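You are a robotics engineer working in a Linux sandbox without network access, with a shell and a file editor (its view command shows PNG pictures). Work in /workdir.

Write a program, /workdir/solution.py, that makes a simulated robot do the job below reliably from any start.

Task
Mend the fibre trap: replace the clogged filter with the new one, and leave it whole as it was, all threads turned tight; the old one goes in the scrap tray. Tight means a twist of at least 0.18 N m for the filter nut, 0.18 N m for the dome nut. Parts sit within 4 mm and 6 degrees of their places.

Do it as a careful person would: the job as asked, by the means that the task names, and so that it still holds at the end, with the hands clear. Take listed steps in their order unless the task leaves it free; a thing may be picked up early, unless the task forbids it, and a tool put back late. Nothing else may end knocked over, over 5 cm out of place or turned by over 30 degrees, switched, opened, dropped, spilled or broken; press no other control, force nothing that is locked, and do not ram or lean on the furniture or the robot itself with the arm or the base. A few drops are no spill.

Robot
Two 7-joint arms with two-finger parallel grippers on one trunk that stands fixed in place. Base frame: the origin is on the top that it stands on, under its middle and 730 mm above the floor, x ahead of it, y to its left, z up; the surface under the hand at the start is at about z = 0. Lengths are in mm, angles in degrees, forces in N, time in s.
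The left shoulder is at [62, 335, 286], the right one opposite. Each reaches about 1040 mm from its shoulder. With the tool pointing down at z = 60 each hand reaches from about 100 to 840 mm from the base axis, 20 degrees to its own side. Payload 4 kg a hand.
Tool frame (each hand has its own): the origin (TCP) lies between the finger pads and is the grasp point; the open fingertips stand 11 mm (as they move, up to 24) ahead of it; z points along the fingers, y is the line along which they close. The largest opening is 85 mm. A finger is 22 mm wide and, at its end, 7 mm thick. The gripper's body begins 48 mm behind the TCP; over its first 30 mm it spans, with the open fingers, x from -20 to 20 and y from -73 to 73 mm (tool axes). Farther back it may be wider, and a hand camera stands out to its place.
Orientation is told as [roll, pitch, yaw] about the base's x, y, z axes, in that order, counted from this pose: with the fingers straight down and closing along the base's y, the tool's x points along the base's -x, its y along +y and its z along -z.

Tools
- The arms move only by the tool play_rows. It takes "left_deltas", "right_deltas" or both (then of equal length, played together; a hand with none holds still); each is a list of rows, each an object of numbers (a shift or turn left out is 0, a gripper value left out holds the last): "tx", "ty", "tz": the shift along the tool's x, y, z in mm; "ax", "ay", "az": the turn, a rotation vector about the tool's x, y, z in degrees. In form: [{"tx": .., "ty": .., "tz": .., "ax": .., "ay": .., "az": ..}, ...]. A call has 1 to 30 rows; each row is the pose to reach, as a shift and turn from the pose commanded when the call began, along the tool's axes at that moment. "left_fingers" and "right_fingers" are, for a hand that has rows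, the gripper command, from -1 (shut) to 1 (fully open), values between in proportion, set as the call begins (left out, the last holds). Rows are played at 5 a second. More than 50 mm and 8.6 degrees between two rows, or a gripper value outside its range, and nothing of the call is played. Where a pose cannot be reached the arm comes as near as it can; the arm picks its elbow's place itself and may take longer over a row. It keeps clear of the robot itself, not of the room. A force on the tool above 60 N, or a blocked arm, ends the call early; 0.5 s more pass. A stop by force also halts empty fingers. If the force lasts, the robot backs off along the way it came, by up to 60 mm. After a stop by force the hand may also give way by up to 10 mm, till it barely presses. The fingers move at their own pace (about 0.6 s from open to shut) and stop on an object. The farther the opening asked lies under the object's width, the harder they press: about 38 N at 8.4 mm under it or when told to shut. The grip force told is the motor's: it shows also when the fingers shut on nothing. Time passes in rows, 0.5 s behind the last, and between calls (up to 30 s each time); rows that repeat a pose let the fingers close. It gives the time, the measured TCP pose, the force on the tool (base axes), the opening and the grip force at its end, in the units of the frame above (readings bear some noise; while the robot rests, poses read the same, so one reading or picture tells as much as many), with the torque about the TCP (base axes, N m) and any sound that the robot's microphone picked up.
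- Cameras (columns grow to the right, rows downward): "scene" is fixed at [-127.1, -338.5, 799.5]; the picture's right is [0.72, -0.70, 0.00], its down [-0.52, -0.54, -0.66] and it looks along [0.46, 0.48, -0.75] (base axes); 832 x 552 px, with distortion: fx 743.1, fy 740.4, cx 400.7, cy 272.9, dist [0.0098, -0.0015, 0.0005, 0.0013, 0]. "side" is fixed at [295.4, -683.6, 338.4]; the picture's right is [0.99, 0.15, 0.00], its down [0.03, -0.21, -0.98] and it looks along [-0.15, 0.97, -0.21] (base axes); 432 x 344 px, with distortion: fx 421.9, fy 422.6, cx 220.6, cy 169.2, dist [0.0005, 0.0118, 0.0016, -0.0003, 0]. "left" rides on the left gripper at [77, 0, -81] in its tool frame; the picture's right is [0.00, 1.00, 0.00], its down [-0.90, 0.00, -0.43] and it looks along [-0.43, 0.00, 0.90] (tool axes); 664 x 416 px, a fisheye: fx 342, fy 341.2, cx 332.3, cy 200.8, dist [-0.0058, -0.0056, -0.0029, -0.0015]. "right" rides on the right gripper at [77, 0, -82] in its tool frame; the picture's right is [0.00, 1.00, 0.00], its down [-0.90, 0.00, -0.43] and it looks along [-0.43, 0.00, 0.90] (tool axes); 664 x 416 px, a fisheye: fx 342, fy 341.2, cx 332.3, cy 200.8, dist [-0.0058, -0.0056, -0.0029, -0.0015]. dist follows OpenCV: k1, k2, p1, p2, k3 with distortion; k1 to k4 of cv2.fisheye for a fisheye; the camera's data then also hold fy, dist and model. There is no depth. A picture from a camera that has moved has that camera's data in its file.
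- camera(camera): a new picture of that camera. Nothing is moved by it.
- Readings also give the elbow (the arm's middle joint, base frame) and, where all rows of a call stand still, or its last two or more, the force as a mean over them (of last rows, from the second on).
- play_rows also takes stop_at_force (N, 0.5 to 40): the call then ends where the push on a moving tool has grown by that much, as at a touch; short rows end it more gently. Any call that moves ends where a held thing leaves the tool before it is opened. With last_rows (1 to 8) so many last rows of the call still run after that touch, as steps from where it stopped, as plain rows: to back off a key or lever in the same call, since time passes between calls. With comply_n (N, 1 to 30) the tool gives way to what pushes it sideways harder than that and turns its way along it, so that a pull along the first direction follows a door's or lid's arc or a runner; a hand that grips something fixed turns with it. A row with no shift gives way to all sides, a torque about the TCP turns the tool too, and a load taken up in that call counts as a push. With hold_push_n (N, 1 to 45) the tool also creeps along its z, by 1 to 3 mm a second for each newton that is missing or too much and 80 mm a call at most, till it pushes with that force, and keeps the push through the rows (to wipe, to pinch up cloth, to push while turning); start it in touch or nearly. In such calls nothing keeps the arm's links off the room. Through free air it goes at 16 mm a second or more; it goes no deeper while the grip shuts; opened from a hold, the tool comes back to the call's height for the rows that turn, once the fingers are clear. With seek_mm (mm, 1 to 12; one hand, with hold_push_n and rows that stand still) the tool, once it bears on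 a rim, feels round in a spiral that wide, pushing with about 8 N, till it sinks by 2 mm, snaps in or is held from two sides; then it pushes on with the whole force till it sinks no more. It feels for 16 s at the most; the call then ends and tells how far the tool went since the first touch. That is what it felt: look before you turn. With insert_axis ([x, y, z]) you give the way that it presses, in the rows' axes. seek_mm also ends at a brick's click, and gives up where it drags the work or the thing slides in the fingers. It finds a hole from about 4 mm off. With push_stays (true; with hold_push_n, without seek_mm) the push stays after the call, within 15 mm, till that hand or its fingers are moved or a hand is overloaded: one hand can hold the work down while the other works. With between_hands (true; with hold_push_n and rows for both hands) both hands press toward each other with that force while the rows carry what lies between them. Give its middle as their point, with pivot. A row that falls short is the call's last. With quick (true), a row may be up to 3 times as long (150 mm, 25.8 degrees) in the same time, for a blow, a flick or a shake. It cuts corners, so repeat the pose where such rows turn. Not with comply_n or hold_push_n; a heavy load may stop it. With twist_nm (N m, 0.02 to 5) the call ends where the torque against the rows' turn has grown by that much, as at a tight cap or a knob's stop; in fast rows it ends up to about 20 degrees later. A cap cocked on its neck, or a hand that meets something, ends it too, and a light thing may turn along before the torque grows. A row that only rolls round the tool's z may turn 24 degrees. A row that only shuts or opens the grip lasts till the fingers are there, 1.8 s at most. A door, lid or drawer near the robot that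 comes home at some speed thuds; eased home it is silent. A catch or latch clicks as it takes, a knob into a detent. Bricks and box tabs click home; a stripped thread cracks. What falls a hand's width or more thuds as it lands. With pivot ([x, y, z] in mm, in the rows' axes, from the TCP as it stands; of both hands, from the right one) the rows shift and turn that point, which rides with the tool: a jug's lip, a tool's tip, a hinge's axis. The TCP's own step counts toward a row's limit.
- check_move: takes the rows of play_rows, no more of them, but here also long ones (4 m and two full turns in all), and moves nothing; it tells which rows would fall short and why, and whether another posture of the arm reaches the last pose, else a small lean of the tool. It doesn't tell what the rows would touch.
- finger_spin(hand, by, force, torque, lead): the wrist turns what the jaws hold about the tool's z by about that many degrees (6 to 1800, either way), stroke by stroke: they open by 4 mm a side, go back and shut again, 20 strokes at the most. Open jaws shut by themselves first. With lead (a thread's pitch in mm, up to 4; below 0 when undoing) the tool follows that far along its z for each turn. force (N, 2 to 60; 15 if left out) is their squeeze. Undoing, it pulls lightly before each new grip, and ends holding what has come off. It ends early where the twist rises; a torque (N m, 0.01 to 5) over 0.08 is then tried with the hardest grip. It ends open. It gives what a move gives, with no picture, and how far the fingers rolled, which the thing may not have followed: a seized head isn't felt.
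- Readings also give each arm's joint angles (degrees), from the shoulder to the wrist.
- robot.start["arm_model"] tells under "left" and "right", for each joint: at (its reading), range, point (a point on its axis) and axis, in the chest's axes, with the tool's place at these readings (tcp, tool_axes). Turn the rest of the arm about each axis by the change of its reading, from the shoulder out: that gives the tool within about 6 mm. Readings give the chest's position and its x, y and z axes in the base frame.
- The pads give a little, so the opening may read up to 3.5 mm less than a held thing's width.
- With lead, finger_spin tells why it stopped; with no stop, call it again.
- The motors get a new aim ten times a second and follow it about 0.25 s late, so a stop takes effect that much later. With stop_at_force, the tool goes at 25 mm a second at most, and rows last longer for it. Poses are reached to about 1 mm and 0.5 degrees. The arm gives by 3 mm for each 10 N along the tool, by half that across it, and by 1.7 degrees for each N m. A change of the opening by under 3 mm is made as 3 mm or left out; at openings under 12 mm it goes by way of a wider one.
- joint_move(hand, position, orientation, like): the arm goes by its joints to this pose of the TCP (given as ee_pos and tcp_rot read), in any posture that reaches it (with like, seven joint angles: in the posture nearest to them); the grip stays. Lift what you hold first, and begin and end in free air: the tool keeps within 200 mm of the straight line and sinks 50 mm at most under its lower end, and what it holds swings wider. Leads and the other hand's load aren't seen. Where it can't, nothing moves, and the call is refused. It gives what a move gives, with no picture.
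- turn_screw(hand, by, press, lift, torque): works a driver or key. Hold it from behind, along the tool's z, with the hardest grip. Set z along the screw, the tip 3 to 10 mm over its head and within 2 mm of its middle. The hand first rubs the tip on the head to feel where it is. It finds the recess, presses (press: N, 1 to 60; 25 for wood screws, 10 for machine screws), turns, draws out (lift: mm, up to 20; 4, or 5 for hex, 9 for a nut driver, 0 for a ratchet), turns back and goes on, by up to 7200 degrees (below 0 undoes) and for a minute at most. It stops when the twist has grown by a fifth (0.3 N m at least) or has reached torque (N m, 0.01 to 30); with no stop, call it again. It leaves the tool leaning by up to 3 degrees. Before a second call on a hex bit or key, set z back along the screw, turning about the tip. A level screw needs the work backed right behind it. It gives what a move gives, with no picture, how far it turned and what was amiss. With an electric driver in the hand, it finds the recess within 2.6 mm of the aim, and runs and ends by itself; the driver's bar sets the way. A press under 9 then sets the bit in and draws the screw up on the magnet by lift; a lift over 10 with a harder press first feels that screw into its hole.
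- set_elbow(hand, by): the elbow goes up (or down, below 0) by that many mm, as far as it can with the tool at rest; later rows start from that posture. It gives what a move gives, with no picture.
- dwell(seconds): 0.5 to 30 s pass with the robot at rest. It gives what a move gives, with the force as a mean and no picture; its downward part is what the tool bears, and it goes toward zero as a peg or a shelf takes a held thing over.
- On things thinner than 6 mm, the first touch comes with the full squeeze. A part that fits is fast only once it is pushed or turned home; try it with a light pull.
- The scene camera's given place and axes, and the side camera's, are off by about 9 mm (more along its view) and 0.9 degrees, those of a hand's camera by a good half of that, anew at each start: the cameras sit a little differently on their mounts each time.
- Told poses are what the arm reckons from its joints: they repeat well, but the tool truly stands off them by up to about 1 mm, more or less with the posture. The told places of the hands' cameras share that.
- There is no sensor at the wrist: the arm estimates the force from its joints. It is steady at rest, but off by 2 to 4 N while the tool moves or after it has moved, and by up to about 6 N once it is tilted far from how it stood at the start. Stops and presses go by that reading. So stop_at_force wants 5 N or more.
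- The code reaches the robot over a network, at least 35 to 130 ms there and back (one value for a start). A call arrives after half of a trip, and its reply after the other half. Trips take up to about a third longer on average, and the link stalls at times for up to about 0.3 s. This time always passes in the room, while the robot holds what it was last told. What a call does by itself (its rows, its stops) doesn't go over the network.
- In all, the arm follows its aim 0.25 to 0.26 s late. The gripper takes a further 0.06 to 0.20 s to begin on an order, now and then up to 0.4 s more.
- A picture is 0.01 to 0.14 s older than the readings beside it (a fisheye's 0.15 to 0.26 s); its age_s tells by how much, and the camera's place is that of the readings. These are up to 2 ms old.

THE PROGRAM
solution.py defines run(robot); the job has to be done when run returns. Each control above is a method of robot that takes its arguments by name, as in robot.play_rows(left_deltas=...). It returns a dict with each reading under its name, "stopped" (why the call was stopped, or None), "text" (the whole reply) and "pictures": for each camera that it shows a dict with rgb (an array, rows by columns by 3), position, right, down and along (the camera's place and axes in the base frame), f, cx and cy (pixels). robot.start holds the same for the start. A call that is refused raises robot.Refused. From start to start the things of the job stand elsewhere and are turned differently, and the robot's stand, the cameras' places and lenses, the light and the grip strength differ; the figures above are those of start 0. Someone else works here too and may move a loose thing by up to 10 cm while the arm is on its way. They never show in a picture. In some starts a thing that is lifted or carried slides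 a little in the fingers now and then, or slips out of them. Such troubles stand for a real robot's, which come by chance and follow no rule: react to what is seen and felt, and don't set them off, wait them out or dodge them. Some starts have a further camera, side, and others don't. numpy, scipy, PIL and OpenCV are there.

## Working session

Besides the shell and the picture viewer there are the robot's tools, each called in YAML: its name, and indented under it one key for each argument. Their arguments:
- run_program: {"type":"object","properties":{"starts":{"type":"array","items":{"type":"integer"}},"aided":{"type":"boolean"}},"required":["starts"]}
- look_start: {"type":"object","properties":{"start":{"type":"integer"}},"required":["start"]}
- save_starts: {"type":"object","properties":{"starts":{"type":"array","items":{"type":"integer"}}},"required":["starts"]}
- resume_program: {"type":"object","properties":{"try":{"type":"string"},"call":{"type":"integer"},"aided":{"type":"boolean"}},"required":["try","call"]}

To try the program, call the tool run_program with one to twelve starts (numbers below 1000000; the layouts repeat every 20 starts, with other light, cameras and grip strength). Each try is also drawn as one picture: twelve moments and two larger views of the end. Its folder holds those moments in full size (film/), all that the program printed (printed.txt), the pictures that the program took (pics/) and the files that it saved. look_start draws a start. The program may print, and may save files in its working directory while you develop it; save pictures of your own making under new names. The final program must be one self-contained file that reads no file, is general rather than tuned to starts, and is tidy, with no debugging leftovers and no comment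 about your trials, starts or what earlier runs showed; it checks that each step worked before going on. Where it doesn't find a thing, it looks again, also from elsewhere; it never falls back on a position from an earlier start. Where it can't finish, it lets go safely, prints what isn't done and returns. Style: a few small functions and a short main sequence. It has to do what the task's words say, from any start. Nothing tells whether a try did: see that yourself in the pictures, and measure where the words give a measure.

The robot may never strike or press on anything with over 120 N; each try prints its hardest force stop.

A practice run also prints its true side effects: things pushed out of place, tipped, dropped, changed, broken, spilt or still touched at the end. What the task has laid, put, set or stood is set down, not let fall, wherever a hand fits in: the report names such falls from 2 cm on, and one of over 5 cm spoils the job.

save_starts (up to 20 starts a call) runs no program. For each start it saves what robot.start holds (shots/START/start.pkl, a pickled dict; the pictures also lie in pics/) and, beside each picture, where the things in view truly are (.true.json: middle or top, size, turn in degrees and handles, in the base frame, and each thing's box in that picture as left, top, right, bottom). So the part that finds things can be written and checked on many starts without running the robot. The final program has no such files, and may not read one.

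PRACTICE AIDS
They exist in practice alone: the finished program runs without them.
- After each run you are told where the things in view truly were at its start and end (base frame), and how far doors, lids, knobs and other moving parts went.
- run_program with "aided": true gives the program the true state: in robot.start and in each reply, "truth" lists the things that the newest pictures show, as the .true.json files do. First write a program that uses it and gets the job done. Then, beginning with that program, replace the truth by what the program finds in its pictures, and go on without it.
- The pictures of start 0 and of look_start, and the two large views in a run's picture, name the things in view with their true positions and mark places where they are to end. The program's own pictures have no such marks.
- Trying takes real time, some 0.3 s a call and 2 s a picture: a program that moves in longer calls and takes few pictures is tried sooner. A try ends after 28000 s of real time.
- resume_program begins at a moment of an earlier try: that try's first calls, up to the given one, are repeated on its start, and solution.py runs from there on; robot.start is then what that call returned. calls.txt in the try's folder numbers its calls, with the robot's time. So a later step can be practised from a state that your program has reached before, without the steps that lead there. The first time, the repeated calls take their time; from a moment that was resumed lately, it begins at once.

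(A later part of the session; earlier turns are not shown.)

```bash
cd /workdir; cat dev/build.sh; cat dev/rb.sh; cat dev/u3.py; wc -l src/*.py; cat src/c_job.py
```

```text
#!/bin/bash
cd /workdir
cat src/[a-z]_*.py > solution.py
if [ "$1" = dev ]; then cat dev/wrap.py >> solution.py; fi
if [ "$1" = survey ]; then sed 's/^STOP_AFTER_SURVEY = False/STOP_AFTER_SURVEY = True/' dev/wrap.py >> solution.py; fi
python3 -m py_compile solution.py && wc -l solution.py
#!/bin/bash
# build for resuming a run at a step: rb.sh RUN CALL [extra.py]
cd /workdir
cat src/[a-z]_*.py dev/wrap.py > solution.py
echo "STATE, BASE = pickle.loads(zlib.decompress(base64.b64decode('$(base64 -w0 runs/$1/state_$2.z)'))), $2 + 1" >> solution.py
[ -n "$3" ] && cat $3 >> solution.py
python3 -m py_compile solution.py
for n in ('pinch', 'draw_out'): traced(n)
def attempt(bench, step, *part, _a=attempt):
    if step.__name__ == 'refit' and part[0].name == 'filter nut':
        find_lost(bench, bench.hand, part[0])
    if step.__name__ == 'refit' and part[0].name == 'dome': raise SystemError
    return _a(bench, step, *part)
  326 src/a_see.py
  156 src/b_hand.py
  711 src/c_job.py
 1193 total


# ------------------------------------------------------------------ the bench

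TABLE = 520                 # the map of the table reaches this far from the trap
AHEAD = np.array([260.0, 0.0, 0.0])     # the search for the trap begins round here
TWIST = 0.32                # N m that the wrist must feel at a nut; its reading is only good to about 0.1
LEANS = (0, -20, 20)        # of a hand that can't get at a thing upright
TIP = 40                    # the lean of a hand that tips a nut over
HIGH = 340.0                # a height of the TCP that clears everything on the table
# Upright cylinders as x, y, radius and the height of their top; for the hand, of their foot over the fingertips.
TRAP_SHAPE = [(0, 0, 68, 161), (STUD, 0, 20, 70), (70, 28, 55, 8), (70, -28, 55, 8)]
HAND_SHAPE = [(0, 50, 27, 44), (80, 28, 28, 84), (0, 0, 65, 124)]


@dataclass(eq=False)
class Part:
    name: str
    kind: Kind
    mark: int = 2           # it belongs on the left stud, the right one or the rod
    loose: bool = False     # it is out of the trap
    place: np.ndarray = None
    yaw: float = 0.0
    top: np.ndarray = None  # the way that its top faces, if it is a nut that has fallen

    @property
    def shape(self):
        return [(0, 0, self.kind.radius, self.kind.height)] + [(STUD, 0, 18, 6)] * (self.kind is DOME)

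    @property
    def yaws(self):
        """The turns at which it may look different."""
        return self.yaw + np.arange(-90, 90, {DOME: 2, TRAY: 10}[self.kind]) if self.kind in (DOME, TRAY) else [0.0]

    def sightings(self, view, near, reach):
        if self.top is not None:
            return postures(view, self.kind, near, reach)
        return sightings(view, self.kind, near, reach, self.yaws, 1 + (reach > 20))

    def note(self, seen):
        self.place, self.yaw, self.top = seen.place, seen.yaw, seen.top


def cylinders(shape, place, yaw):
    """A shape that is alike at both ends, set down at a place: centre, radius and top of each cylinder."""
    return [(place + spin(yaw) @ [x, y, 0] * end, radius, place[2] + top)
            for x, y, radius, top in shape for end in ((1, -1) if x else (1,))]


class Bench:
    """What is known of the table and the things on it, and the hand that is at work there."""

    def __init__(self, robot):
        self.hands = [Hand(robot, "left"), Hand(robot, "right")]
        self.hand = None
        self.centre, self.ears = AHEAD, 90.0
        self.open_table = np.zeros(2 * [2 * TABLE + 1])     # the room round each point, the job's things aside
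        self.berths = {}            # room on the table that is kept free for the large parts
        self.shunned = []           # spots where something was in the way
        self.old_filter = Part("clogged filter", OLD_FILTER)
        self.new_filter = Part("new filter", NEW_FILTER, loose=True)
        self.tray = Part("scrap tray", TRAY, loose=True)
        self.dome, self.lid, self.sleeve = Part("dome", DOME), Part("lid", LID), Part("sleeve", SLEEVE)
        self.covers = [Part("left dome nut", DOME_NUT, 0), Part("right dome nut", DOME_NUT, 1), self.dome,
                       Part("filter nut", FILTER_NUT), self.lid, self.sleeve]

    def others(self, part):
        return [p for p in (self.tray, self.new_filter, self.old_filter, *self.covers)
                if p is not part and p.loose and p.place is not None]

    def room(self, points):
        """How far points lie from anything on the table that is no part of the job."""
        x, y, _ = np.clip(points - self.centre + TABLE, 0, 2 * TABLE).astype(int).T
        return self.open_table[y, x]

    def plausible(self, part, place):
        """Whether a loose part can be at a place: not in another, nor behind what may only bear a picture of it."""
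        taken = [p for p in self.others(part) if TRAY not in (p.kind, part.kind)]
        return (apart(place, self.centre) > 68 and self.room(np.linspace(self.centre, place, 40)).min() > -10
                and all(apart(place, p.place) > 0.7 * (p.kind.radius + part.kind.radius) for p in taken))

    def outside(self, points):
        """How far points lie outside the middle of the table, where a leaning wrist meets no wall."""
        return apart(points, np.clip(points, [150, -250, 0], [self.centre[0] + 150, 250, 0]))

    def spots(self, tray=None):
        """Where a part might be stood: on the near side of the table, or in the tray."""
        if tray:
            offsets = 3 * grid(8).reshape(-1, 3)
            return at_height(tray.place, 4) + offsets[norm(offsets, axis=1) < 25]
        return np.array(list(product(np.arange(70, self.centre[0] + 75, 10), np.arange(-270, 271, 10), [0.0])))

    def seat(self, hand, part):
        return at_height(hand.marks[part.mark], part.kind.seat)

    def facing(self, hand, part):
        """A hand's yaw for a part in the trap: its camera over a stud and clear of the dome."""
        if part.kind is DOME_NUT:
            return self.ears + 180 * (part.mark == 0)
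        middle = hand.middle(self.centre)
        return middle + wrap(self.ears + 90 * (part.kind is DOME) - middle, 180)


def use(bench, hand):
    """Let this hand work, with the other one at rest."""
    if hand is not bench.hand:
        withdraw(bench)
        bench.hand = hand
        hand.swing(at_height(bench.centre, HIGH), hand.middle(bench.centre))
    return hand


def cross(bench, goal):
    """Go over a place at a height that clears what stands on the way; gives the height for hovering."""
    hand = bench.hand
    height = max(215.0, hand.load.kind.hold + 140 if hand.load else 0)
    z = height if bench.room(np.linspace(hand.aim, goal, 30)).min() > 15 else height + 130
    for point in (at_height(hand.aim, z), at_height(goal, z)):
        if norm(point - hand.aim) > 3:
            hand.move(point)
    return height


def rise(bench):
    """Bring the working hand high over the trap, upright."""
    cross(bench, bench.centre)
    bench.hand.lean = 0.0
    bench.hand.move(at_height(bench.centre, HIGH))


def withdraw(bench):
    if bench.hand:
        rise(bench)
        bench.hand.rest()
        bench.hand = None


def travel(bench, hand, place, yaw, lean=0.0):
    """Go and hover over a place. Far ways lead by the trap, where there is room to turn the hand."""
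    use(bench, hand)
    if apart(place, hand.aim) > 130 or abs(wrap(yaw - hand.aim_yaw)) > 10 or lean != hand.lean:
        cross(bench, bench.centre)
        if abs(hand.swivel) > 40 and not hand.load:
            rise(bench)
            hand.swing(hand.aim, yaw)
        hand.lean = lean
        hand.move(hand.aim, yaw)
    height = cross(bench, place)
    hand.move(at_height(place, height), yaw)


def crowding(bench, part, places, yaw, lean, obstacles):
    """For each place, a figure that grows as the part and the hand on it come near anything else."""
    kind, axes = part.kind, tool_axes(0, lean, yaw)
    shape = [(axes @ [x, y * side, -z] + (kind.hold - FINGERS) * UP, radius) for side in (-1, 1)
             for x, y, radius, z in HAND_SHAPE + [(0, kind.width / 2 + 14, 14, 0)]]
    shape += [(centre, radius) for centre, radius, _ in cylinders(part.shape, 0 * UP, yaw + 90)]
    gaps = []
    for foot, radius in shape:
        gaps.append(bench.room(places + foot) - radius)
        lowest = foot[2] - 15 - radius * abs(axes[2, 0])
        gaps += [apart(places + foot, centre) - radius - size for centre, size, top in obstacles if top > lowest]
    return np.exp(-np.array(gaps) / 12).sum(0)


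def stances(bench, part, hands, places, yaws=range(0, 360, 15), leans=(0,), ignore=None):
    """Ways to hold a part at one of some places, as hand, place, yaw and lean; those with the most room first."""
    obstacles = cylinders(TRAP_SHAPE, bench.centre, bench.ears)
    obstacles += [(axis, 75, math.inf) for axis in (0 * UP, *(hand.shoulder for hand in bench.hands))]
    obstacles += [c for p in bench.others(part) if p is not ignore for c in cylinders(p.shape, p.place, p.yaw)]
    obstacles += [(centre, radius, 0 if part.kind.thread else top)
                  for p, berth in bench.berths.items() if p is not part for centre, radius, top in berth]
    aside, outside, options = apart(places, places.mean(0)), bench.outside(places), []
    dislike = 0.3 * (aside / (aside.max() + 1)) ** 2 + sum(2 * (apart(places, spot) < 30) for spot in bench.shunned)
    for hand, yaw, lean in product(hands, yaws, leans):
        way, longest = hand.reach(places + 215 * UP, tool_axes(0, lean, yaw))
        margin = np.minimum(norm(way, axis=1) - NEAREST, longest - norm(way, axis=1))
        wrist = np.maximum(abs(wrap(yaw - hand.middle(places))),
                           abs(hand.wound(places, yaw) - hand.middle(bench.centre)))
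        cost = (crowding(bench, part, places, yaw, lean, obstacles) + np.exp(-margin / 25) + 0.05 * (wrist / 90) ** 2
                + dislike + 0.1 * (hand is not bench.hand) + abs(lean) / 10)
        if abs(lean) == TIP:
            cost += np.where(wrist > 60, math.inf, outside / 30)
        cost[(margin < 0) | (wrist > 140) | (bench.outside(way + hand.shoulder) > outside + 1)] = math.inf
        if cost.min() < math.inf:
            options.append((cost.min(), hand, places[cost.argmin()], yaw, lean))
    require(options, f"the {part.name} is out of reach")
    return [option[1:] for option in sorted(options, key=lambda option: option[0])]


def go_to_best(bench, part, options):
    """Hover in the first stance from which the arm can go down to the part's height; gives that stance."""
    for hand, place, yaw, lean in options:
        if use(bench, hand).reaches(at_height(bench.centre, 215), place + part.kind.hold * UP, yaw, lean):
            travel(bench, hand, place, yaw, lean)
            return hand, place, yaw
    raise Trouble(f"the {part.name} is out of reach")


# ------------------------------------------------------------------ finding

def tour(bench):
    """Pictures of the table from above, from one place after another."""
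    if bench.hand:
        rise(bench)
    for y, turn in product((0, -170, 170), (-90, 90)):
        point = at_height(bench.centre + [-30, y, 0], HIGH + 40)
        hand = use(bench, bench.hands[y > 0])
        hand.move(at_height(hand.aim, point[2]))
        hand.move(point, hand.middle(point) + turn)
        yield hand.look()


def locate(bench, part, views, reach, least=0.5):
    """Take a part's place from the best of its sightings near the last known one; False if there is none."""
    near = bench.centre if part.place is None else part.place
    found = [seen for view in views for seen in part.sightings(view, near, reach)
             if seen.quality > least and bench.plausible(part, seen.place)]
    if found:
        part.note(max(found, key=lambda seen: seen.quality))
    return bool(found)


def search(bench, part):
    """Look for a part all over the table."""
    part.place = bench.centre
    require(any(locate(bench, part, [view], 480, 0.6) for view in tour(bench)), f"the {part.name} is not to be seen")


def watch(bench, hand):
    """Look whether the loose things still stand where they did; True if one has been moved."""
    view, moved = hand.look(), False
    for part in bench.others(hand.load):
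        before = part.place
        if apart(before, hand.pos) < 300 and sight(view, part.kind, before, 8, [part.yaw]).quality < 0.35:
            locate(bench, part, [view], 115, 0.65)
            moved |= apart(part.place, before) > 10
    return moved


def look_round(bench, hand, marks):
    """Pictures of the trap from all sides, which also put the hand's camera right."""
    use(bench, hand)
    middle, views = hand.middle(bench.centre), []
    for z, turn, side in zip(4 * [320] + 4 * [220], (-120, -40, 40, 120, 120, 40, -40, -120), 4 * (-65, 65)):
        hand.move(at_height(bench.centre + side * along(middle + 90), z), middle + turn)
        views.append(hand.look())
    hand.mount, marks = calibrate(views, marks)
    hand.marks = np.array([*marks[:2], marks[:2].mean(0)])
    return views


def survey(bench):
    """Find the trap, the tray, the new filter and the free room on the table."""
    if not bench.hand:
        for hand in bench.hands:
            hand.rest()
    bench.centre = AHEAD
    marks = next((m for m in (find_marks(view, bench.centre) for view in tour(bench)) if m is not None), None)
    require(marks is not None, "the trap is not to be seen")
    bench.centre = at_height(marks[2], 0)
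    views = [view for hand in bench.hands for view in look_round(bench, hand, marks)]
    left, right, rod = np.mean([hand.marks for hand in bench.hands], axis=0)
    bench.centre, bench.ears = at_height(rod, 0), bearing(left - right)
    for part in (bench.tray, bench.new_filter):
        if not locate(bench, part, views[:4] + views[8:12], 400, 0.6):
            search(bench, part)
    bare = np.any([bare_table(view, bench.centre, TABLE) for view in views], axis=0)
    known = [c for p in bench.others(None) for c in cylinders(p.shape, p.place, p.yaw)]
    for centre, radius, _ in known + cylinders(TRAP_SHAPE, bench.centre, bench.ears):
        bare |= apart(bench.centre + grid(TABLE), centre) < radius + 25
    bench.open_table = distances(distances(~bare) < 12) - 12
    for part in (bench.dome, bench.sleeve, bench.lid):
        _, place, yaw, _ = stances(bench, part, bench.hands, bench.spots())[0]
        bench.berths[part] = cylinders(part.shape, place, yaw + 90)


def approach(bench, part, hands, leans=LEANS):
    """Hover over a loose thing that has just been seen there; gives the hand."""
    for _ in range(4):
        before = part.place
        places = bench.spots(part) if part is bench.tray else before[None]
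        yaws = (part.yaw - 90, part.yaw + 90) if part.kind is DOME else range(0, 360, 15)
        hand, _, _ = go_to_best(bench, part, stances(bench, part, hands, places, yaws, leans))
        if watch(bench, hand):
            continue
        views = [hand.look()]
        if not (locate(bench, part, views, 115) or locate(bench, part, views, 8, 0.35)):
< truncated lines 313-366 >
...lace[2] + kind.hold, 3), "something is in the fingers' way")
    hand.settle(part.place, yaw)


def grasp(hand, part):
    """Shut the fingers on a part. A soft one is gripped anew, wider or narrower, till it is held yet still round."""
    kind, ask = part.kind, part.kind.squeeze
    hand.grip(ask)
    for _ in range(6):
        held = hand.force > 0.35
        if held and hand.gap > min(ask, kind.squeeze) - 0.6:
            break
        ask += 0.3 * (kind.squeeze - hand.gap) if held else -0.5
        hand.grip(kind.width + 4)
        hand.grip(ask)
    require(hand.holds(kind) if part.top is None else hand.gap > 8, f"the fingers have missed the {part.name}")
    hand.hang, hand.skew = (part.place - hand.pos) @ hand.axes, (part.yaw - hand.yaw) * (kind is DOME)
    hand.load = part


def lift(hand, part):
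    """Raise the grasped part, a soft one slowly. If it slides in the fingers, put it back and take a new grip."""
    z = part.place[2]
    for tries in range(4):
        goal = z + 25 if part.loose else max(part.kind.entry, z) + 10
        require(lower(hand, goal, 1 if part.kind.squeeze else 4, 15), f"the {part.name} sticks")
        check_load(hand)
        if hand.held[2] > goal - 3.5 or tries == 3:
            break
        lower(hand, z - 3, 1.5, 7)
        if hand.held[2] < z + 5:
            let_go(hand, z)
            straddle(hand, part)
            grasp(hand, part)
    part.loose = True


def let_go(hand, z):
    """Leave the held part standing at a height, and raise the fingers just clear of it."""
    part = hand.load
    part.place, part.yaw, hand.load = at_height(hand.held, z), hand.yaw + hand.skew, None
    hand.grip(part.kind.width + 14)
    hand.move(hand.aim + max(z + part.kind.height + FINGERS + 12 - hand.held[2], 5) * UP, step=10)


def go_to_spot(bench, hand, lean, tray=None):
    """Hover with the held part over a free spot of the table or the tray; gives the spot and the hand's yaw."""
    for _ in range(3):
        options = stances(bench, hand.load, [hand], bench.spots(tray), leans=[lean], ignore=tray)
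        _, place, yaw = go_to_best(bench, hand.load, options)
        if not watch(bench, hand):
            break
    return place, yaw


def require_down(bench, hand, place, slack):
    """The held part must have come down to its place; if it hasn't, that spot is shunned from now on."""
    if hand.held[2] > place[2] + slack:
        bench.shunned.append(place)
        raise Trouble("something is in the way")


def set_down(bench, hand, tray=None):
    """Stand the held part on a free spot of the table, or in the tray."""
    part = hand.load
    place, yaw = go_to_spot(bench, hand, hand.lean, tray)
    check_load(hand)
    hand.settle(place, yaw)
    lower(hand, place[2] + 20)
    lower(hand, place[2] - (0 if part.kind is SLEEVE else 3), 1.5, 7)
    if hand.held[2] > place[2] + 8:
        check_load(hand)
    require_down(bench, hand, place, 10)
    let_go(hand, place[2])
    confirm(hand, part, part.place, 8)


def lay_down(bench, hand, lean):
    """Take the held part, whichever way up it is, to a free spot, and let go where it touches the table."""
    place, yaw = go_to_spot(bench, hand, lean)
    hand.settle(place, yaw)
    lower(hand, 35)
    lower(hand, -12, 1.5, 7)
    require_down(bench, hand, place, 25)
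    let_go(hand, 0)


def pinch(bench, nut, yaws=range(0, 360, 15), leans=(TIP, -TIP)):
    """Come at a fallen nut from the trap's side, and grip it with the fingertips; gives the hand."""
    place = nut.place
    near = place + 10 * along(bearing(bench.centre - place))
    hand, _, yaw = go_to_best(bench, nut, stances(bench, nut, bench.hands, near[None], yaws, leans))
    hand.move(hand.aim, gap=nut.kind.width + 14)
    for z in (50, 33, 25.5 if hand.lean else 28):
        hand.settle(place - hand.lean / 6 * along(yaw), yaw)        # the pads' lower corners near its middle
        require(lower(hand, z, 3) or hand.held[2] < 28, "something is in the fingers' way")
    grasp(hand, nut)
    return hand


def turn_over(bench, nut):
    """Give a fallen nut a quarter turn: from its top onto its rim, or from there onto its foot."""
    hand = pinch(bench, nut) if nut.top[2] else pinch(bench, nut, bearing(nut.top) + [0, 180], [0])
    lay_down(bench, hand, -hand.lean or -TIP * np.sign(nut.top @ along(hand.aim_yaw)))


def draw_out(bench, nut):
    """Move a fallen nut away from the foot of an arm, where only a hand that leans far can get at it."""
    search(bench, nut)
    hand = pinch(bench, nut)
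    lay_down(bench, hand, hand.lean)


def set_upright(bench, nut):
    """Take a close look at a nut that has fallen, and turn it till it stands on its foot."""
    if any(apart(nut.place, hand.shoulder) < 150 for hand in bench.hands):
        draw_out(bench, nut)
    for _ in range(6):
        hand = approach(bench, nut, bench.hands)
        hand.move(hand.aim + at_height(nut.place - hand.held, 0), gap=nut.kind.width + 14)
        lower(hand, 60)
        confirm(hand, nut, nut.place, 7)
        if nut.top[2] > 0:
            nut.top = None
            return
        turn_over(bench, nut)
    raise Trouble(f"the {nut.name} does not stand upright")


def line_up(hand, place):
    """Bring the held part exactly over a place in the trap, the dome with its ears over the studs."""
    check_load(hand)
    require(abs(hand.hang[0]) < 3 or not hand.load.loose, "it has slid in the fingers")
    hand.settle(place, bearing(hand.marks[0] - hand.marks[1]) - hand.skew if hand.load.kind is DOME else hand.aim_yaw)


def insert(bench, hand):
    """Lower the held part onto its seat in the trap; a nut goes as far as its thread."""
    part, kind = hand.load, hand.load.kind
    seat = bench.seat(hand, part) + kind.thread * UP
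    home = seat[2] + (4 if kind.thread else 7)
    line_up(hand, seat)
    for aside in (0 * UP, 0 * UP, *(0.8 * along(angle) for angle in (0, 180, 90, 270))):
        lower(hand, kind.entry + 6)
        line_up(hand, seat + aside)
        lower(hand, seat[2] - 3, 1.5, 7)
        if hand.held[2] > home and kind not in (DOME, SLEEVE):
            hand.seek()
            lower(hand, seat[2] - 3, 1.5, 7)
        if hand.held[2] < home:
            let_go(hand, seat[2])
            confirm(hand, part, seat, 3.5)
            part.loose = False
            return
    raise Trouble(f"the {part.name} does not go on")


def wrench_hand(bench, part):
    """The hand whose wrist has the most play at a part in the trap."""
    return min(bench.hands, key=lambda hand: abs(wrap(bench.facing(hand, part) - hand.middle(bench.centre))))


def stroke_angle(nut):
    """How far a nut can be turned in one go with the hand clear of the dome."""
    return 60.0 if nut.kind is DOME_NUT else 120.0


def unscrew(hand, nut):
    """Turn the nut between the fingers, stroke by stroke, till a light pull raises it."""
    kind, angle = nut.kind, stroke_angle(nut)
    middle = hand.aim_yaw
    for turns in np.arange(angle, 360 * (kind.thread / PITCH + 3), angle) / 360:
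        point = nut.place + (kind.hold + min(turns * PITCH, kind.thread)) * UP
        hand.move(point, middle - angle / 2, gap=kind.width + 14)
        hand.move(point, middle + angle / 2, gap=0)
        require(hand.holds(kind), f"the fingers have missed the {nut.name}")
        if turns > 1 and turns * 360 % 120 < 1:
            z = hand.pos[2]
            hand.move(point + 4 * UP, step=2)
            if hand.pos[2] - z > 2.3:
                hand.move(hand.aim, middle)
                nut.place = at_height(hand.pos, hand.pos[2] - kind.hold)
                return
    raise Trouble(f"the {nut.name} does not come off")


def draw_tight(hand, nut, angle, idle):
    """Turn a nut on in short steps with the hardest grip; True once the torque has risen well over its idle reading."""
    point, yaw, twists = hand.aim, hand.aim_yaw, [0.0]
    hand.grip(0)
    for turn in np.arange(6, angle + 1, 6):
        hand.move(point, yaw - turn)
        twists.append(hand.twist - idle)
        if sum(twists[-2:]) / 2 > TWIST:
            return True
    return False


def tighten(bench, nut):
    """Run a nut down with a grip that slips before the thread can suffer, then draw it tight."""
    hand, kind, angle = wrench_hand(bench, nut), nut.kind, stroke_angle(nut)
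    nut.place, first = bench.seat(hand, nut), bench.facing(hand, nut) + angle / 2
    travel(bench, hand, nut.place, first)
    straddle(hand, nut)
    point, strokes, idle = hand.aim, round(360 * kind.thread / PITCH / angle) + 1, []
    for count in range(strokes + 8):
        hand.move(point, first, gap=kind.width + 14)
        idle.append(hand.twist)
        if count < strokes:
            hand.move(point, first - angle, gap=kind.width - 4)
            require(hand.holds(kind), f"the fingers have missed the {nut.name}")
        elif draw_tight(hand, nut, angle, np.mean(idle)):
            hand.move(point + 25 * UP, gap=kind.width + 14, step=10)
            return confirm(hand, nut, nut.place, 2)
    raise Trouble(f"the {nut.name} does not get tight")


# ------------------------------------------------------------------ the job

def sleeve_stays(hand, height, tolerance):
    """Raise the lid by so much, and see whether the sleeve stays down; a raised hem seems to lie farther back."""
    require(lower(hand, LID.seat + height, 3, 15), "the lid sticks")
    view, seat = hand.look(), at_height(hand.marks[2], SLEEVE.seat)
    found = [seen for reach in (4, 12) for seen in sightings(view, HEM, seat, reach, [hand.yaw]) if seen.quality > 0.6]
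    return bool(found) and (found[0].place - seat) @ along(hand.yaw) < tolerance


def free_lid(hand):
    """The sleeve may cling to the lid: rock the lid on the rod's tip till it comes away alone."""
    for angle in (9, 13, 17, 17, 20, 20):
        if sleeve_stays(hand, 20, 2):
            break
        hand.rock(angle)
    require(sleeve_stays(hand, 37, 6.5), "the sleeve clings to the lid")


def find_perch(hand, part):
    """What has come up with the lid may now stand above its seat and off its middle: note where."""
    hand.grip(part.kind.width + 14)
    require(lower(hand, part.place[2] + part.kind.height + FINGERS + 25), "something is in the hand's way")
    view = hand.look()
    found = [sight(view, part.kind, part.place + z * UP, 12) for z in range(0, 18, 3)]
    best = max(found, key=lambda seen: seen.quality)
    if best.quality > max(found[0].quality, 0.5):
        part.note(best)


def take_out(bench, hand, part, lean=0):
    """Grip a part in the trap and raise it off its seat."""
    part.place, part.yaw = bench.seat(hand, part), bench.ears
    travel(bench, hand, part.place, bench.facing(hand, part), lean)
    if part.kind in (SLEEVE, OLD_FILTER):
        find_perch(hand, part)
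    straddle(hand, part)
    if part.kind.thread:
        unscrew(hand, part)
    grasp(hand, part)
    if part.kind is LID:
        free_lid(hand)
    lift(hand, part)


def fetch(bench, part, hands, leans):
    """Pick up a loose part; gives the hand."""
    hand = approach(bench, part, hands, leans)
    straddle(hand, part)
    grasp(hand, part)
    lift(hand, part)
    return hand


def remove(bench, part):
    """Take a part off the trap and stand it aside."""
    bench.berths.pop(part, None)
    if not part.loose:
        hands = [wrench_hand(bench, part)] if part.kind is DOME_NUT else bench.hands
        hand = stances(bench, part, hands, bench.spots())[0][0]
        take_out(bench, hand, part)
        set_down(bench, hand)


def scrap(bench, part):
    """Take the clogged filter out and stand it in the tray."""
    approach(bench, bench.tray, bench.hands)
    spots = bench.spots(bench.tray)
    hand, _, _, lean = stances(bench, part, bench.hands, spots, leans=LEANS[:2], ignore=bench.tray)[0]
    if part.loose:
        fetch(bench, part, [hand], [lean])
    else:
        take_out(bench, hand, part, lean)
    set_down(bench, hand, bench.tray)


def refit(bench, part):
    """Put a part on the trap, and tighten it if it is a nut. One that is hard to get at first goes to a free spot."""
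    if part.top is not None:
        set_upright(bench, part)
    if part.loose:
        hand = fetch(bench, part, bench.hands, LEANS)
        if hand.lean:
            set_down(bench, hand)
            hand = fetch(bench, part, bench.hands, [0])
        yaw = bench.ears - hand.skew if part.kind is DOME else bench.facing(hand, part)
        travel(bench, hand, bench.seat(hand, part), yaw)
        insert(bench, hand)
    if part.kind.thread:
        tighten(bench, part)


def find_lost(bench, hand, part):
    """Look for a part that has left the fingers: on its seat, under the hand, and then everywhere."""
    view, seat = hand.look(), bench.seat(hand, part) + part.kind.thread * UP
    part.loose = sight(view, part.kind, seat, 3, part.yaws).quality < 0.45
    part.place, part.top = at_height(hand.held, 0), UP if part.loose and part.kind.thread else None
    if part.loose and not locate(bench, part, [view], 115, 0.55):
        search(bench, part)


def recover(bench):
    """After a mishap, put down what the hand still holds, raise the hand, and find what it has lost."""
    hand = bench.hand
    if not hand:
        return
    part = hand.load
    if part:
        clear = part.loose and lower(hand, max(hand.held[2], 125), 4, 15)
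        if not (clear and part.kind.thread) and carries(hand):
            return set_down(bench, hand) if clear else insert(bench, hand)
        if clear and hand.gap > 2 and hand.force > 2:
            lay_down(bench, hand, hand.lean)
        hand.load = None
    hand.grip(min((part.kind.width if part else hand.gap) + 14, 80))
    hand.move(at_height(hand.aim, max(hand.aim[2], 215)), step=15)
    if part:
        find_lost(bench, hand, part)


def leave(bench):
    """Let down whatever the hand still holds till it rests, and withdraw."""
    hand = bench.hand
    if hand and hand.load:
        lower(hand, -25, 2, 7)
        let_go(hand, hand.held[2])
    withdraw(bench)


def attempt(bench, step, *part):
    """Do a step, with fresh tries after a mishap; False if it can't be done."""
    for tries in range(8):
        try:
            if tries:
                recover(bench)
            step(bench, *part)
            return True
        except (Trouble, bench.hands[0].robot.Refused) as trouble:
            print(f"{step.__name__}: {trouble}")
    return False


def run(robot):
    bench = Bench(robot)
    steps = [(survey,), *((remove, part) for part in bench.covers), (scrap, bench.old_filter),
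             *((refit, part) for part in (bench.new_filter, *reversed(bench.covers)))]
    while steps and attempt(bench, *steps[0]):
        steps.pop(0)
    if steps:
        attempt(bench, recover)
    attempt(bench, leave)
    left = [f"{step[0].__name__} the {step[1].name}" for step in steps if step[1:]]
    print("Not done: " + ", ".join(left) if left else "The trap is mended.")
```

```bash
cd /workdir; cat src/b_hand.py
```

```text
# ------------------------------------------------------------------ one arm

FINGERS = 24.0              # from the TCP to the fingertips
NEAREST, STRETCH = 266.0, 715.0     # from the shoulder to the wrist
WRIST = 310.0               # from the wrist to the TCP


def tool_axes(roll, pitch, yaw):
    return Rotation.from_euler("xyz", [roll, pitch, yaw], degrees=True).as_matrix() @ np.diag([-1.0, 1.0, -1.0])


class Hand:
    """An arm that works with its fingers pointing down, or leaning about the line along which they close."""

    def __init__(self, robot, side):
        self.robot, self.side = robot, side
        self.shoulder = np.array([62.0, 335.0 if side == "left" else -335.0, 286.0])
        self.mount = np.zeros(6)    # its camera's error
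        self.marks = None           # where it sees the studs and the rod
        self.lean = 0.0             # the pitch that it keeps in its moves
        self.load = None            # the part in its fingers
        self.hang, self.skew = np.zeros(3), 0.0     # that part's place and yaw, from the tool's
        self.read(robot.start)
        self.aim, self.aim_axes = self.pos, self.axes

    def read(self, reply):
        self.pos = np.array(reply[self.side + "_ee_pos"], float)
        self.axes = tool_axes(*reply[self.side + "_tcp_rot"])
        self.yaw = reply[self.side + "_tcp_rot"][2]
        self.gap = reply[self.side + "_finger_gap"]
        self.force = reply[self.side + "_grasp_force"]
        self.twist = reply[self.side + "_ft_torque"][2]
        self.swivel = reply[self.side + "_joint angles"][2]

    @property
    def aim_yaw(self):
        return float(bearing(-self.aim_axes[:, 0]))

    @property
    def held(self):
        """The place of the part in its fingers, or else the point a finger's length above their tips."""
        if self.load:
            return self.pos + self.axes @ self.hang
        return self.pos + FINGERS * (self.axes[:, 2] + UP) - 11 * abs(self.axes[2, 0]) * UP

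    def holds(self, kind):
        """Whether the opening fits such a part. One that is gripped softly may squash."""
        return kind.width - (18 if kind.squeeze else 5) < self.gap < kind.width + 5

    def middle(self, point):
        """The yaw at which the wrist is in the middle of its range."""
        return bearing(point - self.shoulder) + 180

    def wound(self, point, yaw):
        return self.middle(point) + wrap(yaw - self.middle(point))

    def reach(self, points, axes):
        """For poses of the tool: the way in plan from the shoulder to the wrist, and the longest that it can be."""
        wrist = points - WRIST * axes[:, 2] - self.shoulder
        return wrist * [1, 1, 0], np.sqrt(STRETCH ** 2 - wrist[..., 2] ** 2)

    def within_reach(self, point, axes):
        way, longest = self.reach(point, axes)
        return point + way * (np.clip(norm(way), NEAREST, longest) / norm(way) - 1), axes

    def rows(self, poses):
        rows, turn = [], np.zeros(3)
        for point, axes in poses:
            short = Rotation.from_matrix(self.aim_axes.T @ axes).as_rotvec(degrees=True)
            turn = short if norm(short - turn) < 180 else short * (1 - 360 / norm(short))
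            rows.append(dict(zip(("tx", "ty", "tz", "ax", "ay", "az"),
                                 map(float, [*(point - self.aim) @ self.aim_axes, *turn]))))
        return {self.side + "_deltas": rows}

    def reaches(self, via, point, yaw, lean):
        """Whether the arm could turn at one point, and then go over another and down to it."""
        yaws = np.linspace(self.wound(self.aim, self.aim_yaw), self.wound(point, yaw), 5)
        poses = [(via, self.aim_axes)] + [(via, tool_axes(0, lean, turn)) for turn in yaws]
        poses += [(at_height(point, z), poses[-1][1]) for z in (via[2], point[2])]
        return "every row is in reach" in self.robot.check_move(**self.rows(poses))["text"]

    def play(self, poses, gap, **options):
        """Pass through poses; False if a touch ended that."""
        if gap is not None:
            options[self.side + "_fingers"] = gap / 42.5 - 1
        reply = self.robot.play_rows(**self.rows(poses), **options)
        self.read(reply)
        stopped, short = reply["stopped"] or "", "out of reach" in reply["text"]
        lost, far = "left the tool" in stopped, norm(poses[-1][0] - self.aim) > 25
        self.aim, self.aim_axes = (self.pos, self.axes) if stopped or short else poses[-1]
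        if far or "hold_push_n" in options:
            self.aim = self.pos
        require(not (lost and self.load), "it slipped out of the fingers")
        require(not short, "the arm does not reach")
        require(not stopped or lost or "stop_at_force" in options or "hold_push_n" in options, stopped)
        return not stopped

    def move(self, point, yaw=None, gap=None, step=35.0, **options):
        """Set the fingers, then go straight to a point; False if a touch ended that."""
        roll, pitch, _ = Rotation.from_matrix(self.aim_axes @ tool_axes(0, 0, 0)).as_euler("xyz", degrees=True)
        start = np.array([roll, pitch, self.wound(self.aim, self.aim_yaw)])
        turn = np.array([0, self.lean, start[2] if yaw is None else self.wound(point, yaw)]) - start
        count = math.ceil(max(norm(point - self.aim) / step, norm(turn) / 8, 1))
        shares = [0] * (0 if gap is None else 3) + [(k + 1) / count for k in range(count)]
        poses = [self.within_reach(self.aim + s * (point - self.aim), tool_axes(*start + s * turn)) for s in shares]
        return all(self.play(poses[k:k + 20], gap, **options) for k in range(0, len(poses), 20))

    def feel(self, point, step=5.0, force=10.0):
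        """Go slowly toward a point; False if a touch ended that."""
        return self.move(point, step=step, stop_at_force=force)

    def grip(self, gap):
        self.play([(self.aim, self.aim_axes)] * 2, gap)

    def rock(self, angle):
        """Tip the held part toward one finger and then the other, about the middle of its underside."""
        place = self.aim + self.aim_axes @ self.hang
        rolls = angle * np.sin(np.linspace(0, 2 * math.pi, 25)[1:])
        turns = [self.aim_axes @ Rotation.from_euler("x", roll, degrees=True).as_matrix() for roll in rolls]
        self.play([(place - axes @ self.hang, axes) for axes in turns], None)

    def seek(self):
        """Feel round for the hole under the held part, and push it in."""
        down = [float(v) for v in -UP @ self.aim_axes]
        self.play([(self.aim, self.aim_axes)] * 2, None, hold_push_n=8, seek_mm=5, insert_axis=down)

    def settle(self, place, yaw):
        """Bring the held part, or else the fingers, exactly over a place."""
        for _ in range(8):
            miss = at_height(place - self.held, 0)
            if norm(miss) < 0.4 and abs(wrap(yaw - self.yaw)) < 0.3:
                break
            self.move(self.aim + 0.6 * miss, self.aim_yaw + 0.6 * wrap(yaw - self.yaw))

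    def jump(self, point, orientation, like):
        reply = self.robot.joint_move(hand=self.side, position=[float(v) for v in point],
                                      orientation=[float(v) for v in orientation], like=[float(v) for v in like])
        self.read(reply)
        self.lean = 0.0
        self.aim, self.aim_axes = (self.pos, self.axes) if reply["stopped"] else (point, tool_axes(*orientation))
        require(not reply["stopped"], reply["stopped"])

    def swing(self, point, yaw):
        """Go by the joints to a point in free air, with the elbow up."""
        sign, middle = np.sign(self.shoulder[1]), self.middle(point)
        self.jump(point, [0, 0, wrap(yaw)], [sign * (180 - middle), 15, 0, 105, 0, 60, sign * wrap(middle - yaw)])

    def rest(self):
        """Raise the arm out of the other one's way."""
        self.jump(self.shoulder + [420, 0, 514], [0, 65, 180], [0, -5, 0, 50, 0, 70, 0])

    def look(self):
        self.read(self.robot.dwell(seconds=0.5))
        return View(self.robot.camera(camera=self.side)["pictures"][self.side], self.mount)
```

```bash
cd /workdir; sed -n 305,372p src/c_job.py; ls runs | tail -8; tail -40 runs/064*/log.txt
```

```text
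    if not hand.holds(kind):
        return False
    if kind is SLEEVE:
        oval = [1, hand.gap / kind.width, 1, 1, 1, 1, 1]
        kind = replace(kind, outline=np.vstack([kind.outline, HEM.outline]) * oval)
    yaws = hand.yaw + hand.skew + (np.arange(-12, 13, 2) if kind is DOME else np.zeros(1))
    drops = range(-24, 29, 4) if kind.height > 50 else [0]
    seen = max((sight(view, kind, hand.held - drop * UP, 14, yaws) for drop in drops), key=lambda s: s.quality)
    if seen.quality < 0.35:
        return hand.force > 2
    place, yaw, _ = fit(view, kind, seen.place, seen.yaw, 3.0 if kind.height > 50 else 0.01)
    if abs(place[2] - hand.held[2]) < 4 and kind in (OLD_FILTER, NEW_FILTER):
        place = sight(view, kind, hand.held, 8).place
    hand.hang, hand.skew = (place - hand.pos) @ hand.axes, (yaw - hand.yaw) * (kind is DOME)
    return True


def check_load(hand):
    require(carries(hand), "it slipped out of the fingers")


# ------------------------------------------------------------------ handling

def lower(hand, z, step=5.0, force=10.0):
    """Bring the held part, or else the fingers, slowly to a height; False if it touches something before."""
    return hand.feel(hand.aim + (z - hand.held[2]) * UP, step, force)


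def straddle(hand, part):
    """From above, bring the open fingers down round a part. A nut on its thread needs no look."""
    kind = part.kind
    hand.move(hand.aim + at_height(part.place - hand.held, 0), gap=kind.width + 14)
    require(lower(hand, part.place[2] + kind.height + FINGERS + 8), "something is in the hand's way")
    if part.loose or not kind.thread:
        confirm(hand, part, part.place, 7)
    yaw = hand.aim_yaw + wrap(part.yaw + 90 - hand.aim_yaw, 180) * (kind is DOME)
    hand.settle(part.place, yaw)
    require(lower(hand, part.place[2] + kind.hold, 3), "something is in the fingers' way")
    hand.settle(part.place, yaw)


def grasp(hand, part):
    """Shut the fingers on a part. A soft one is gripped anew, wider or narrower, till it is held yet still round."""
    kind, ask = part.kind, part.kind.squeeze
    hand.grip(ask)
    for _ in range(6):
        held = hand.force > 0.35
        if held and hand.gap > min(ask, kind.squeeze) - 0.6:
            break
        ask += 0.3 * (kind.squeeze - hand.gap) if held else -0.5
        hand.grip(kind.width + 4)
        hand.grip(ask)
    require(hand.holds(kind) if part.top is None else hand.gap > 8, f"the fingers have missed the {part.name}")
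    hand.hang, hand.skew = (part.place - hand.pos) @ hand.axes, (part.yaw - hand.yaw) * (kind is DOME)
    hand.load = part


def lift(hand, part):
    """Raise the grasped part, a soft one slowly. If it slides in the fingers, put it back and take a new grip."""
    z = part.place[2]
    for tries in range(4):
        goal = z + 25 if part.loose else max(part.kind.entry, z) + 10
        require(lower(hand, goal, 1 if part.kind.squeeze else 4, 15), f"the {part.name} sticks")
        check_load(hand)
        if hand.held[2] > goal - 3.5 or tries == 3:
            break
        lower(hand, z - 3, 1.5, 7)
        if hand.held[2] < z + 5:
061_start236
061_start237
061_start238
061_start239
062_start231
063_start231
064_start231
tmp
#78 t1722.7 R 20x[-50.9, -0.1, -60.4, -0.0] {'stop_at_force': 15} -> [114.4, -276.8, 40.8] [-0.1, -40.1, -135.2] F[-3.1, -1.3, 0.0] Tz 0.1 gap 14.0/39.1 j[13, 139, 15]
      | right hand out of reach, approached as far as the arm can: row 1 (row 1: the arm would meet the robot's body; short by 4.0 mm and 0.0 degrees)
!! recover the arm does not reach @78
>> recover . @78
#79 t1723.5 R 20x[-50.9, -0.1, -60.4, -0.0] {'stop_at_force': 15} -> [114.4, -276.8, 40.8] [-0.1, -40.1, -135.2] F[-3.1, -1.2, 0.0] Tz 0.11 gap 14.0/39.0 j[13, 139, 15]
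      | right hand out of reach, approached as far as the arm can: row 1 (row 1: the arm would meet the robot's body; short by 4.0 mm and 0.0 degrees)
!! recover the arm does not reach @79
>> recover . @79
#80 t1724.3 R 20x[-50.9, -0.1, -60.4, -0.0] {'stop_at_force': 15} -> [114.4, -276.8, 40.8] [-0.1, -40.1, -135.2] F[-3.1, -1.2, 0.0] Tz 0.11 gap 14.0/38.6 j[13, 139, 15]
      | right hand out of reach, approached as far as the arm can: row 1 (row 1: the arm would meet the robot's body; short by 4.0 mm and 0.0 degrees)
!! recover the arm does not reach @80
>> recover . @80
#81 t1725.0 R 20x[-50.9, -0.1, -60.4, -0.0] {'stop_at_force': 15} -> [114.4, -276.8, 40.8] [-0.1, -40.1, -135.2] F[-3.1, -1.2, 0.0] Tz 0.12 gap 14.0/38.7 j[13, 139, 15]
      | right hand out of reach, approached as far as the arm can: row 1 (row 1: the arm would meet the robot's body; short by 4.0 mm and 0.0 degrees)
!! recover the arm does not reach @81
>> recover . @81
#82 t1725.8 R 20x[-50.9, -0.1, -60.4, -0.0] {'stop_at_force': 15} -> [114.4, -276.8, 40.8] [-0.1, -40.1, -135.2] F[-3.1, -1.2, 0.0] Tz 0.12 gap 14.0/38.9 j[13, 139, 15]
      | right hand out of reach, approached as far as the arm can: row 1 (row 1: the arm would meet the robot's body; short by 4.0 mm and 0.0 degrees)
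!! recover the arm does not reach @82
>> recover . @82
#83 t1726.6 R 20x[-50.9, -0.1, -60.4, -0.0] {'stop_at_force': 15} -> [114.4, -276.8, 40.8] [-0.1, -40.1, -135.2] F[-3.1, -1.2, 0.0] Tz 0.12 gap 14.0/38.7 j[13, 139, 15]
      | right hand out of reach, approached as far as the arm can: row 1 (row 1: the arm would meet the robot's body; short by 4.0 mm and 0.0 degrees)
!! recover the arm does not reach @83
>> recover . @83
#84 t1727.3 R 20x[-50.9, -0.1, -60.4, -0.0] {'stop_at_force': 15} -> [114.4, -276.8, 40.8] [-0.1, -40.1, -135.2] F[-3.1, -1.2, 0.0] Tz 0.13 gap 14.0/38.7 j[13, 139, 15]
      | right hand out of reach, approached as far as the arm can: row 1 (row 1: the arm would meet the robot's body; short by 4.0 mm and 0.0 degrees)
!! recover the arm does not reach @84
>> recover . @84
#85 t1728.1 R 20x[-50.9, -0.1, -60.4, -0.0] {'stop_at_force': 15} -> [114.4, -276.8, 40.8] [-0.1, -40.1, -135.2] F[-3.1, -1.2, 0.0] Tz 0.12 gap 14.0/38.6 j[13, 139, 15]
      | right hand out of reach, approached as far as the arm can: row 1 (row 1: the arm would meet the robot's body; short by 4.0 mm and 0.0 degrees)
!! recover the arm does not reach @85
== STEP leave @914
#86 t1730.6 R 20x[25.4, 0.1, 30.1, -0.0] {'stop_at_force': 7} -> [114.9, -276.5, 26.7] [-0.1, -40.1, -135.2] F[-4.0, -1.0, 2.6] Tz 0.35 gap 14.0/39.0 j[12, 139, 15]
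      | stopped in row 9 (right hand): the force on the tool changed by as much as was asked; the commanded pose now lies on the row's line, as far along as the tool got
#87 t1731.9 R 2x[0.0, 0.0, 0.0, 0.0] {'gap': 41.0} -> [114.9, -276.5, 26.7] [-0.1, -40.1, -135.2] F[-4.3, -1.0, 2.1] Tz 0.35 gap 41.6/0.1 j[12, 139, 15]
#88 t1733.1 R 3x[-16.1, -0.0, -19.2, -0.0]  -> [114.7, -276.6, 51.2] [-0.1, -40.0, -134.7] F[-4.1, 0.2, 2.7] Tz 0.33 gap 41.6/0.2 j[13, 139, 14]
#89 t1734.7 R 5x[-105.3, 0.0, -125.5, 0.0]  -> [114.1, -276.5, 215.1] [0.3, -39.6, -135.0] F[-2.2, 0.5, -0.9] Tz 0.2 gap 41.6/0.2 j[17, 131, 3]
#90 t1737.5 R 11x[287.0, -60.3, -240.7, 0.0]  -> [336.4, 31.0, 216.0] [0.4, -40.0, -135.1] F[-4.1, -0.2, 1.1] Tz 0.41 gap 41.6/0.1 j[15, 48, 1]
#91 t1739.0 R 5x[-79.6, 1.2, -95.1, 0.0]  -> [336.1, 30.0, 339.7] [0.1, 0.1, -135.0] F[1.2, 0.3, 1.1] Tz -0.15 gap 41.6/0.1 j[19, 77, -1]
#92 t1742.7 R joint_move  -> [482.2, -335.1, 800.2] [-0.2, 64.9, 179.7] F[0.6, 4.0, -1.1] Tz -1.2 gap 41.6/0.0 j[1, 52, 0]
```

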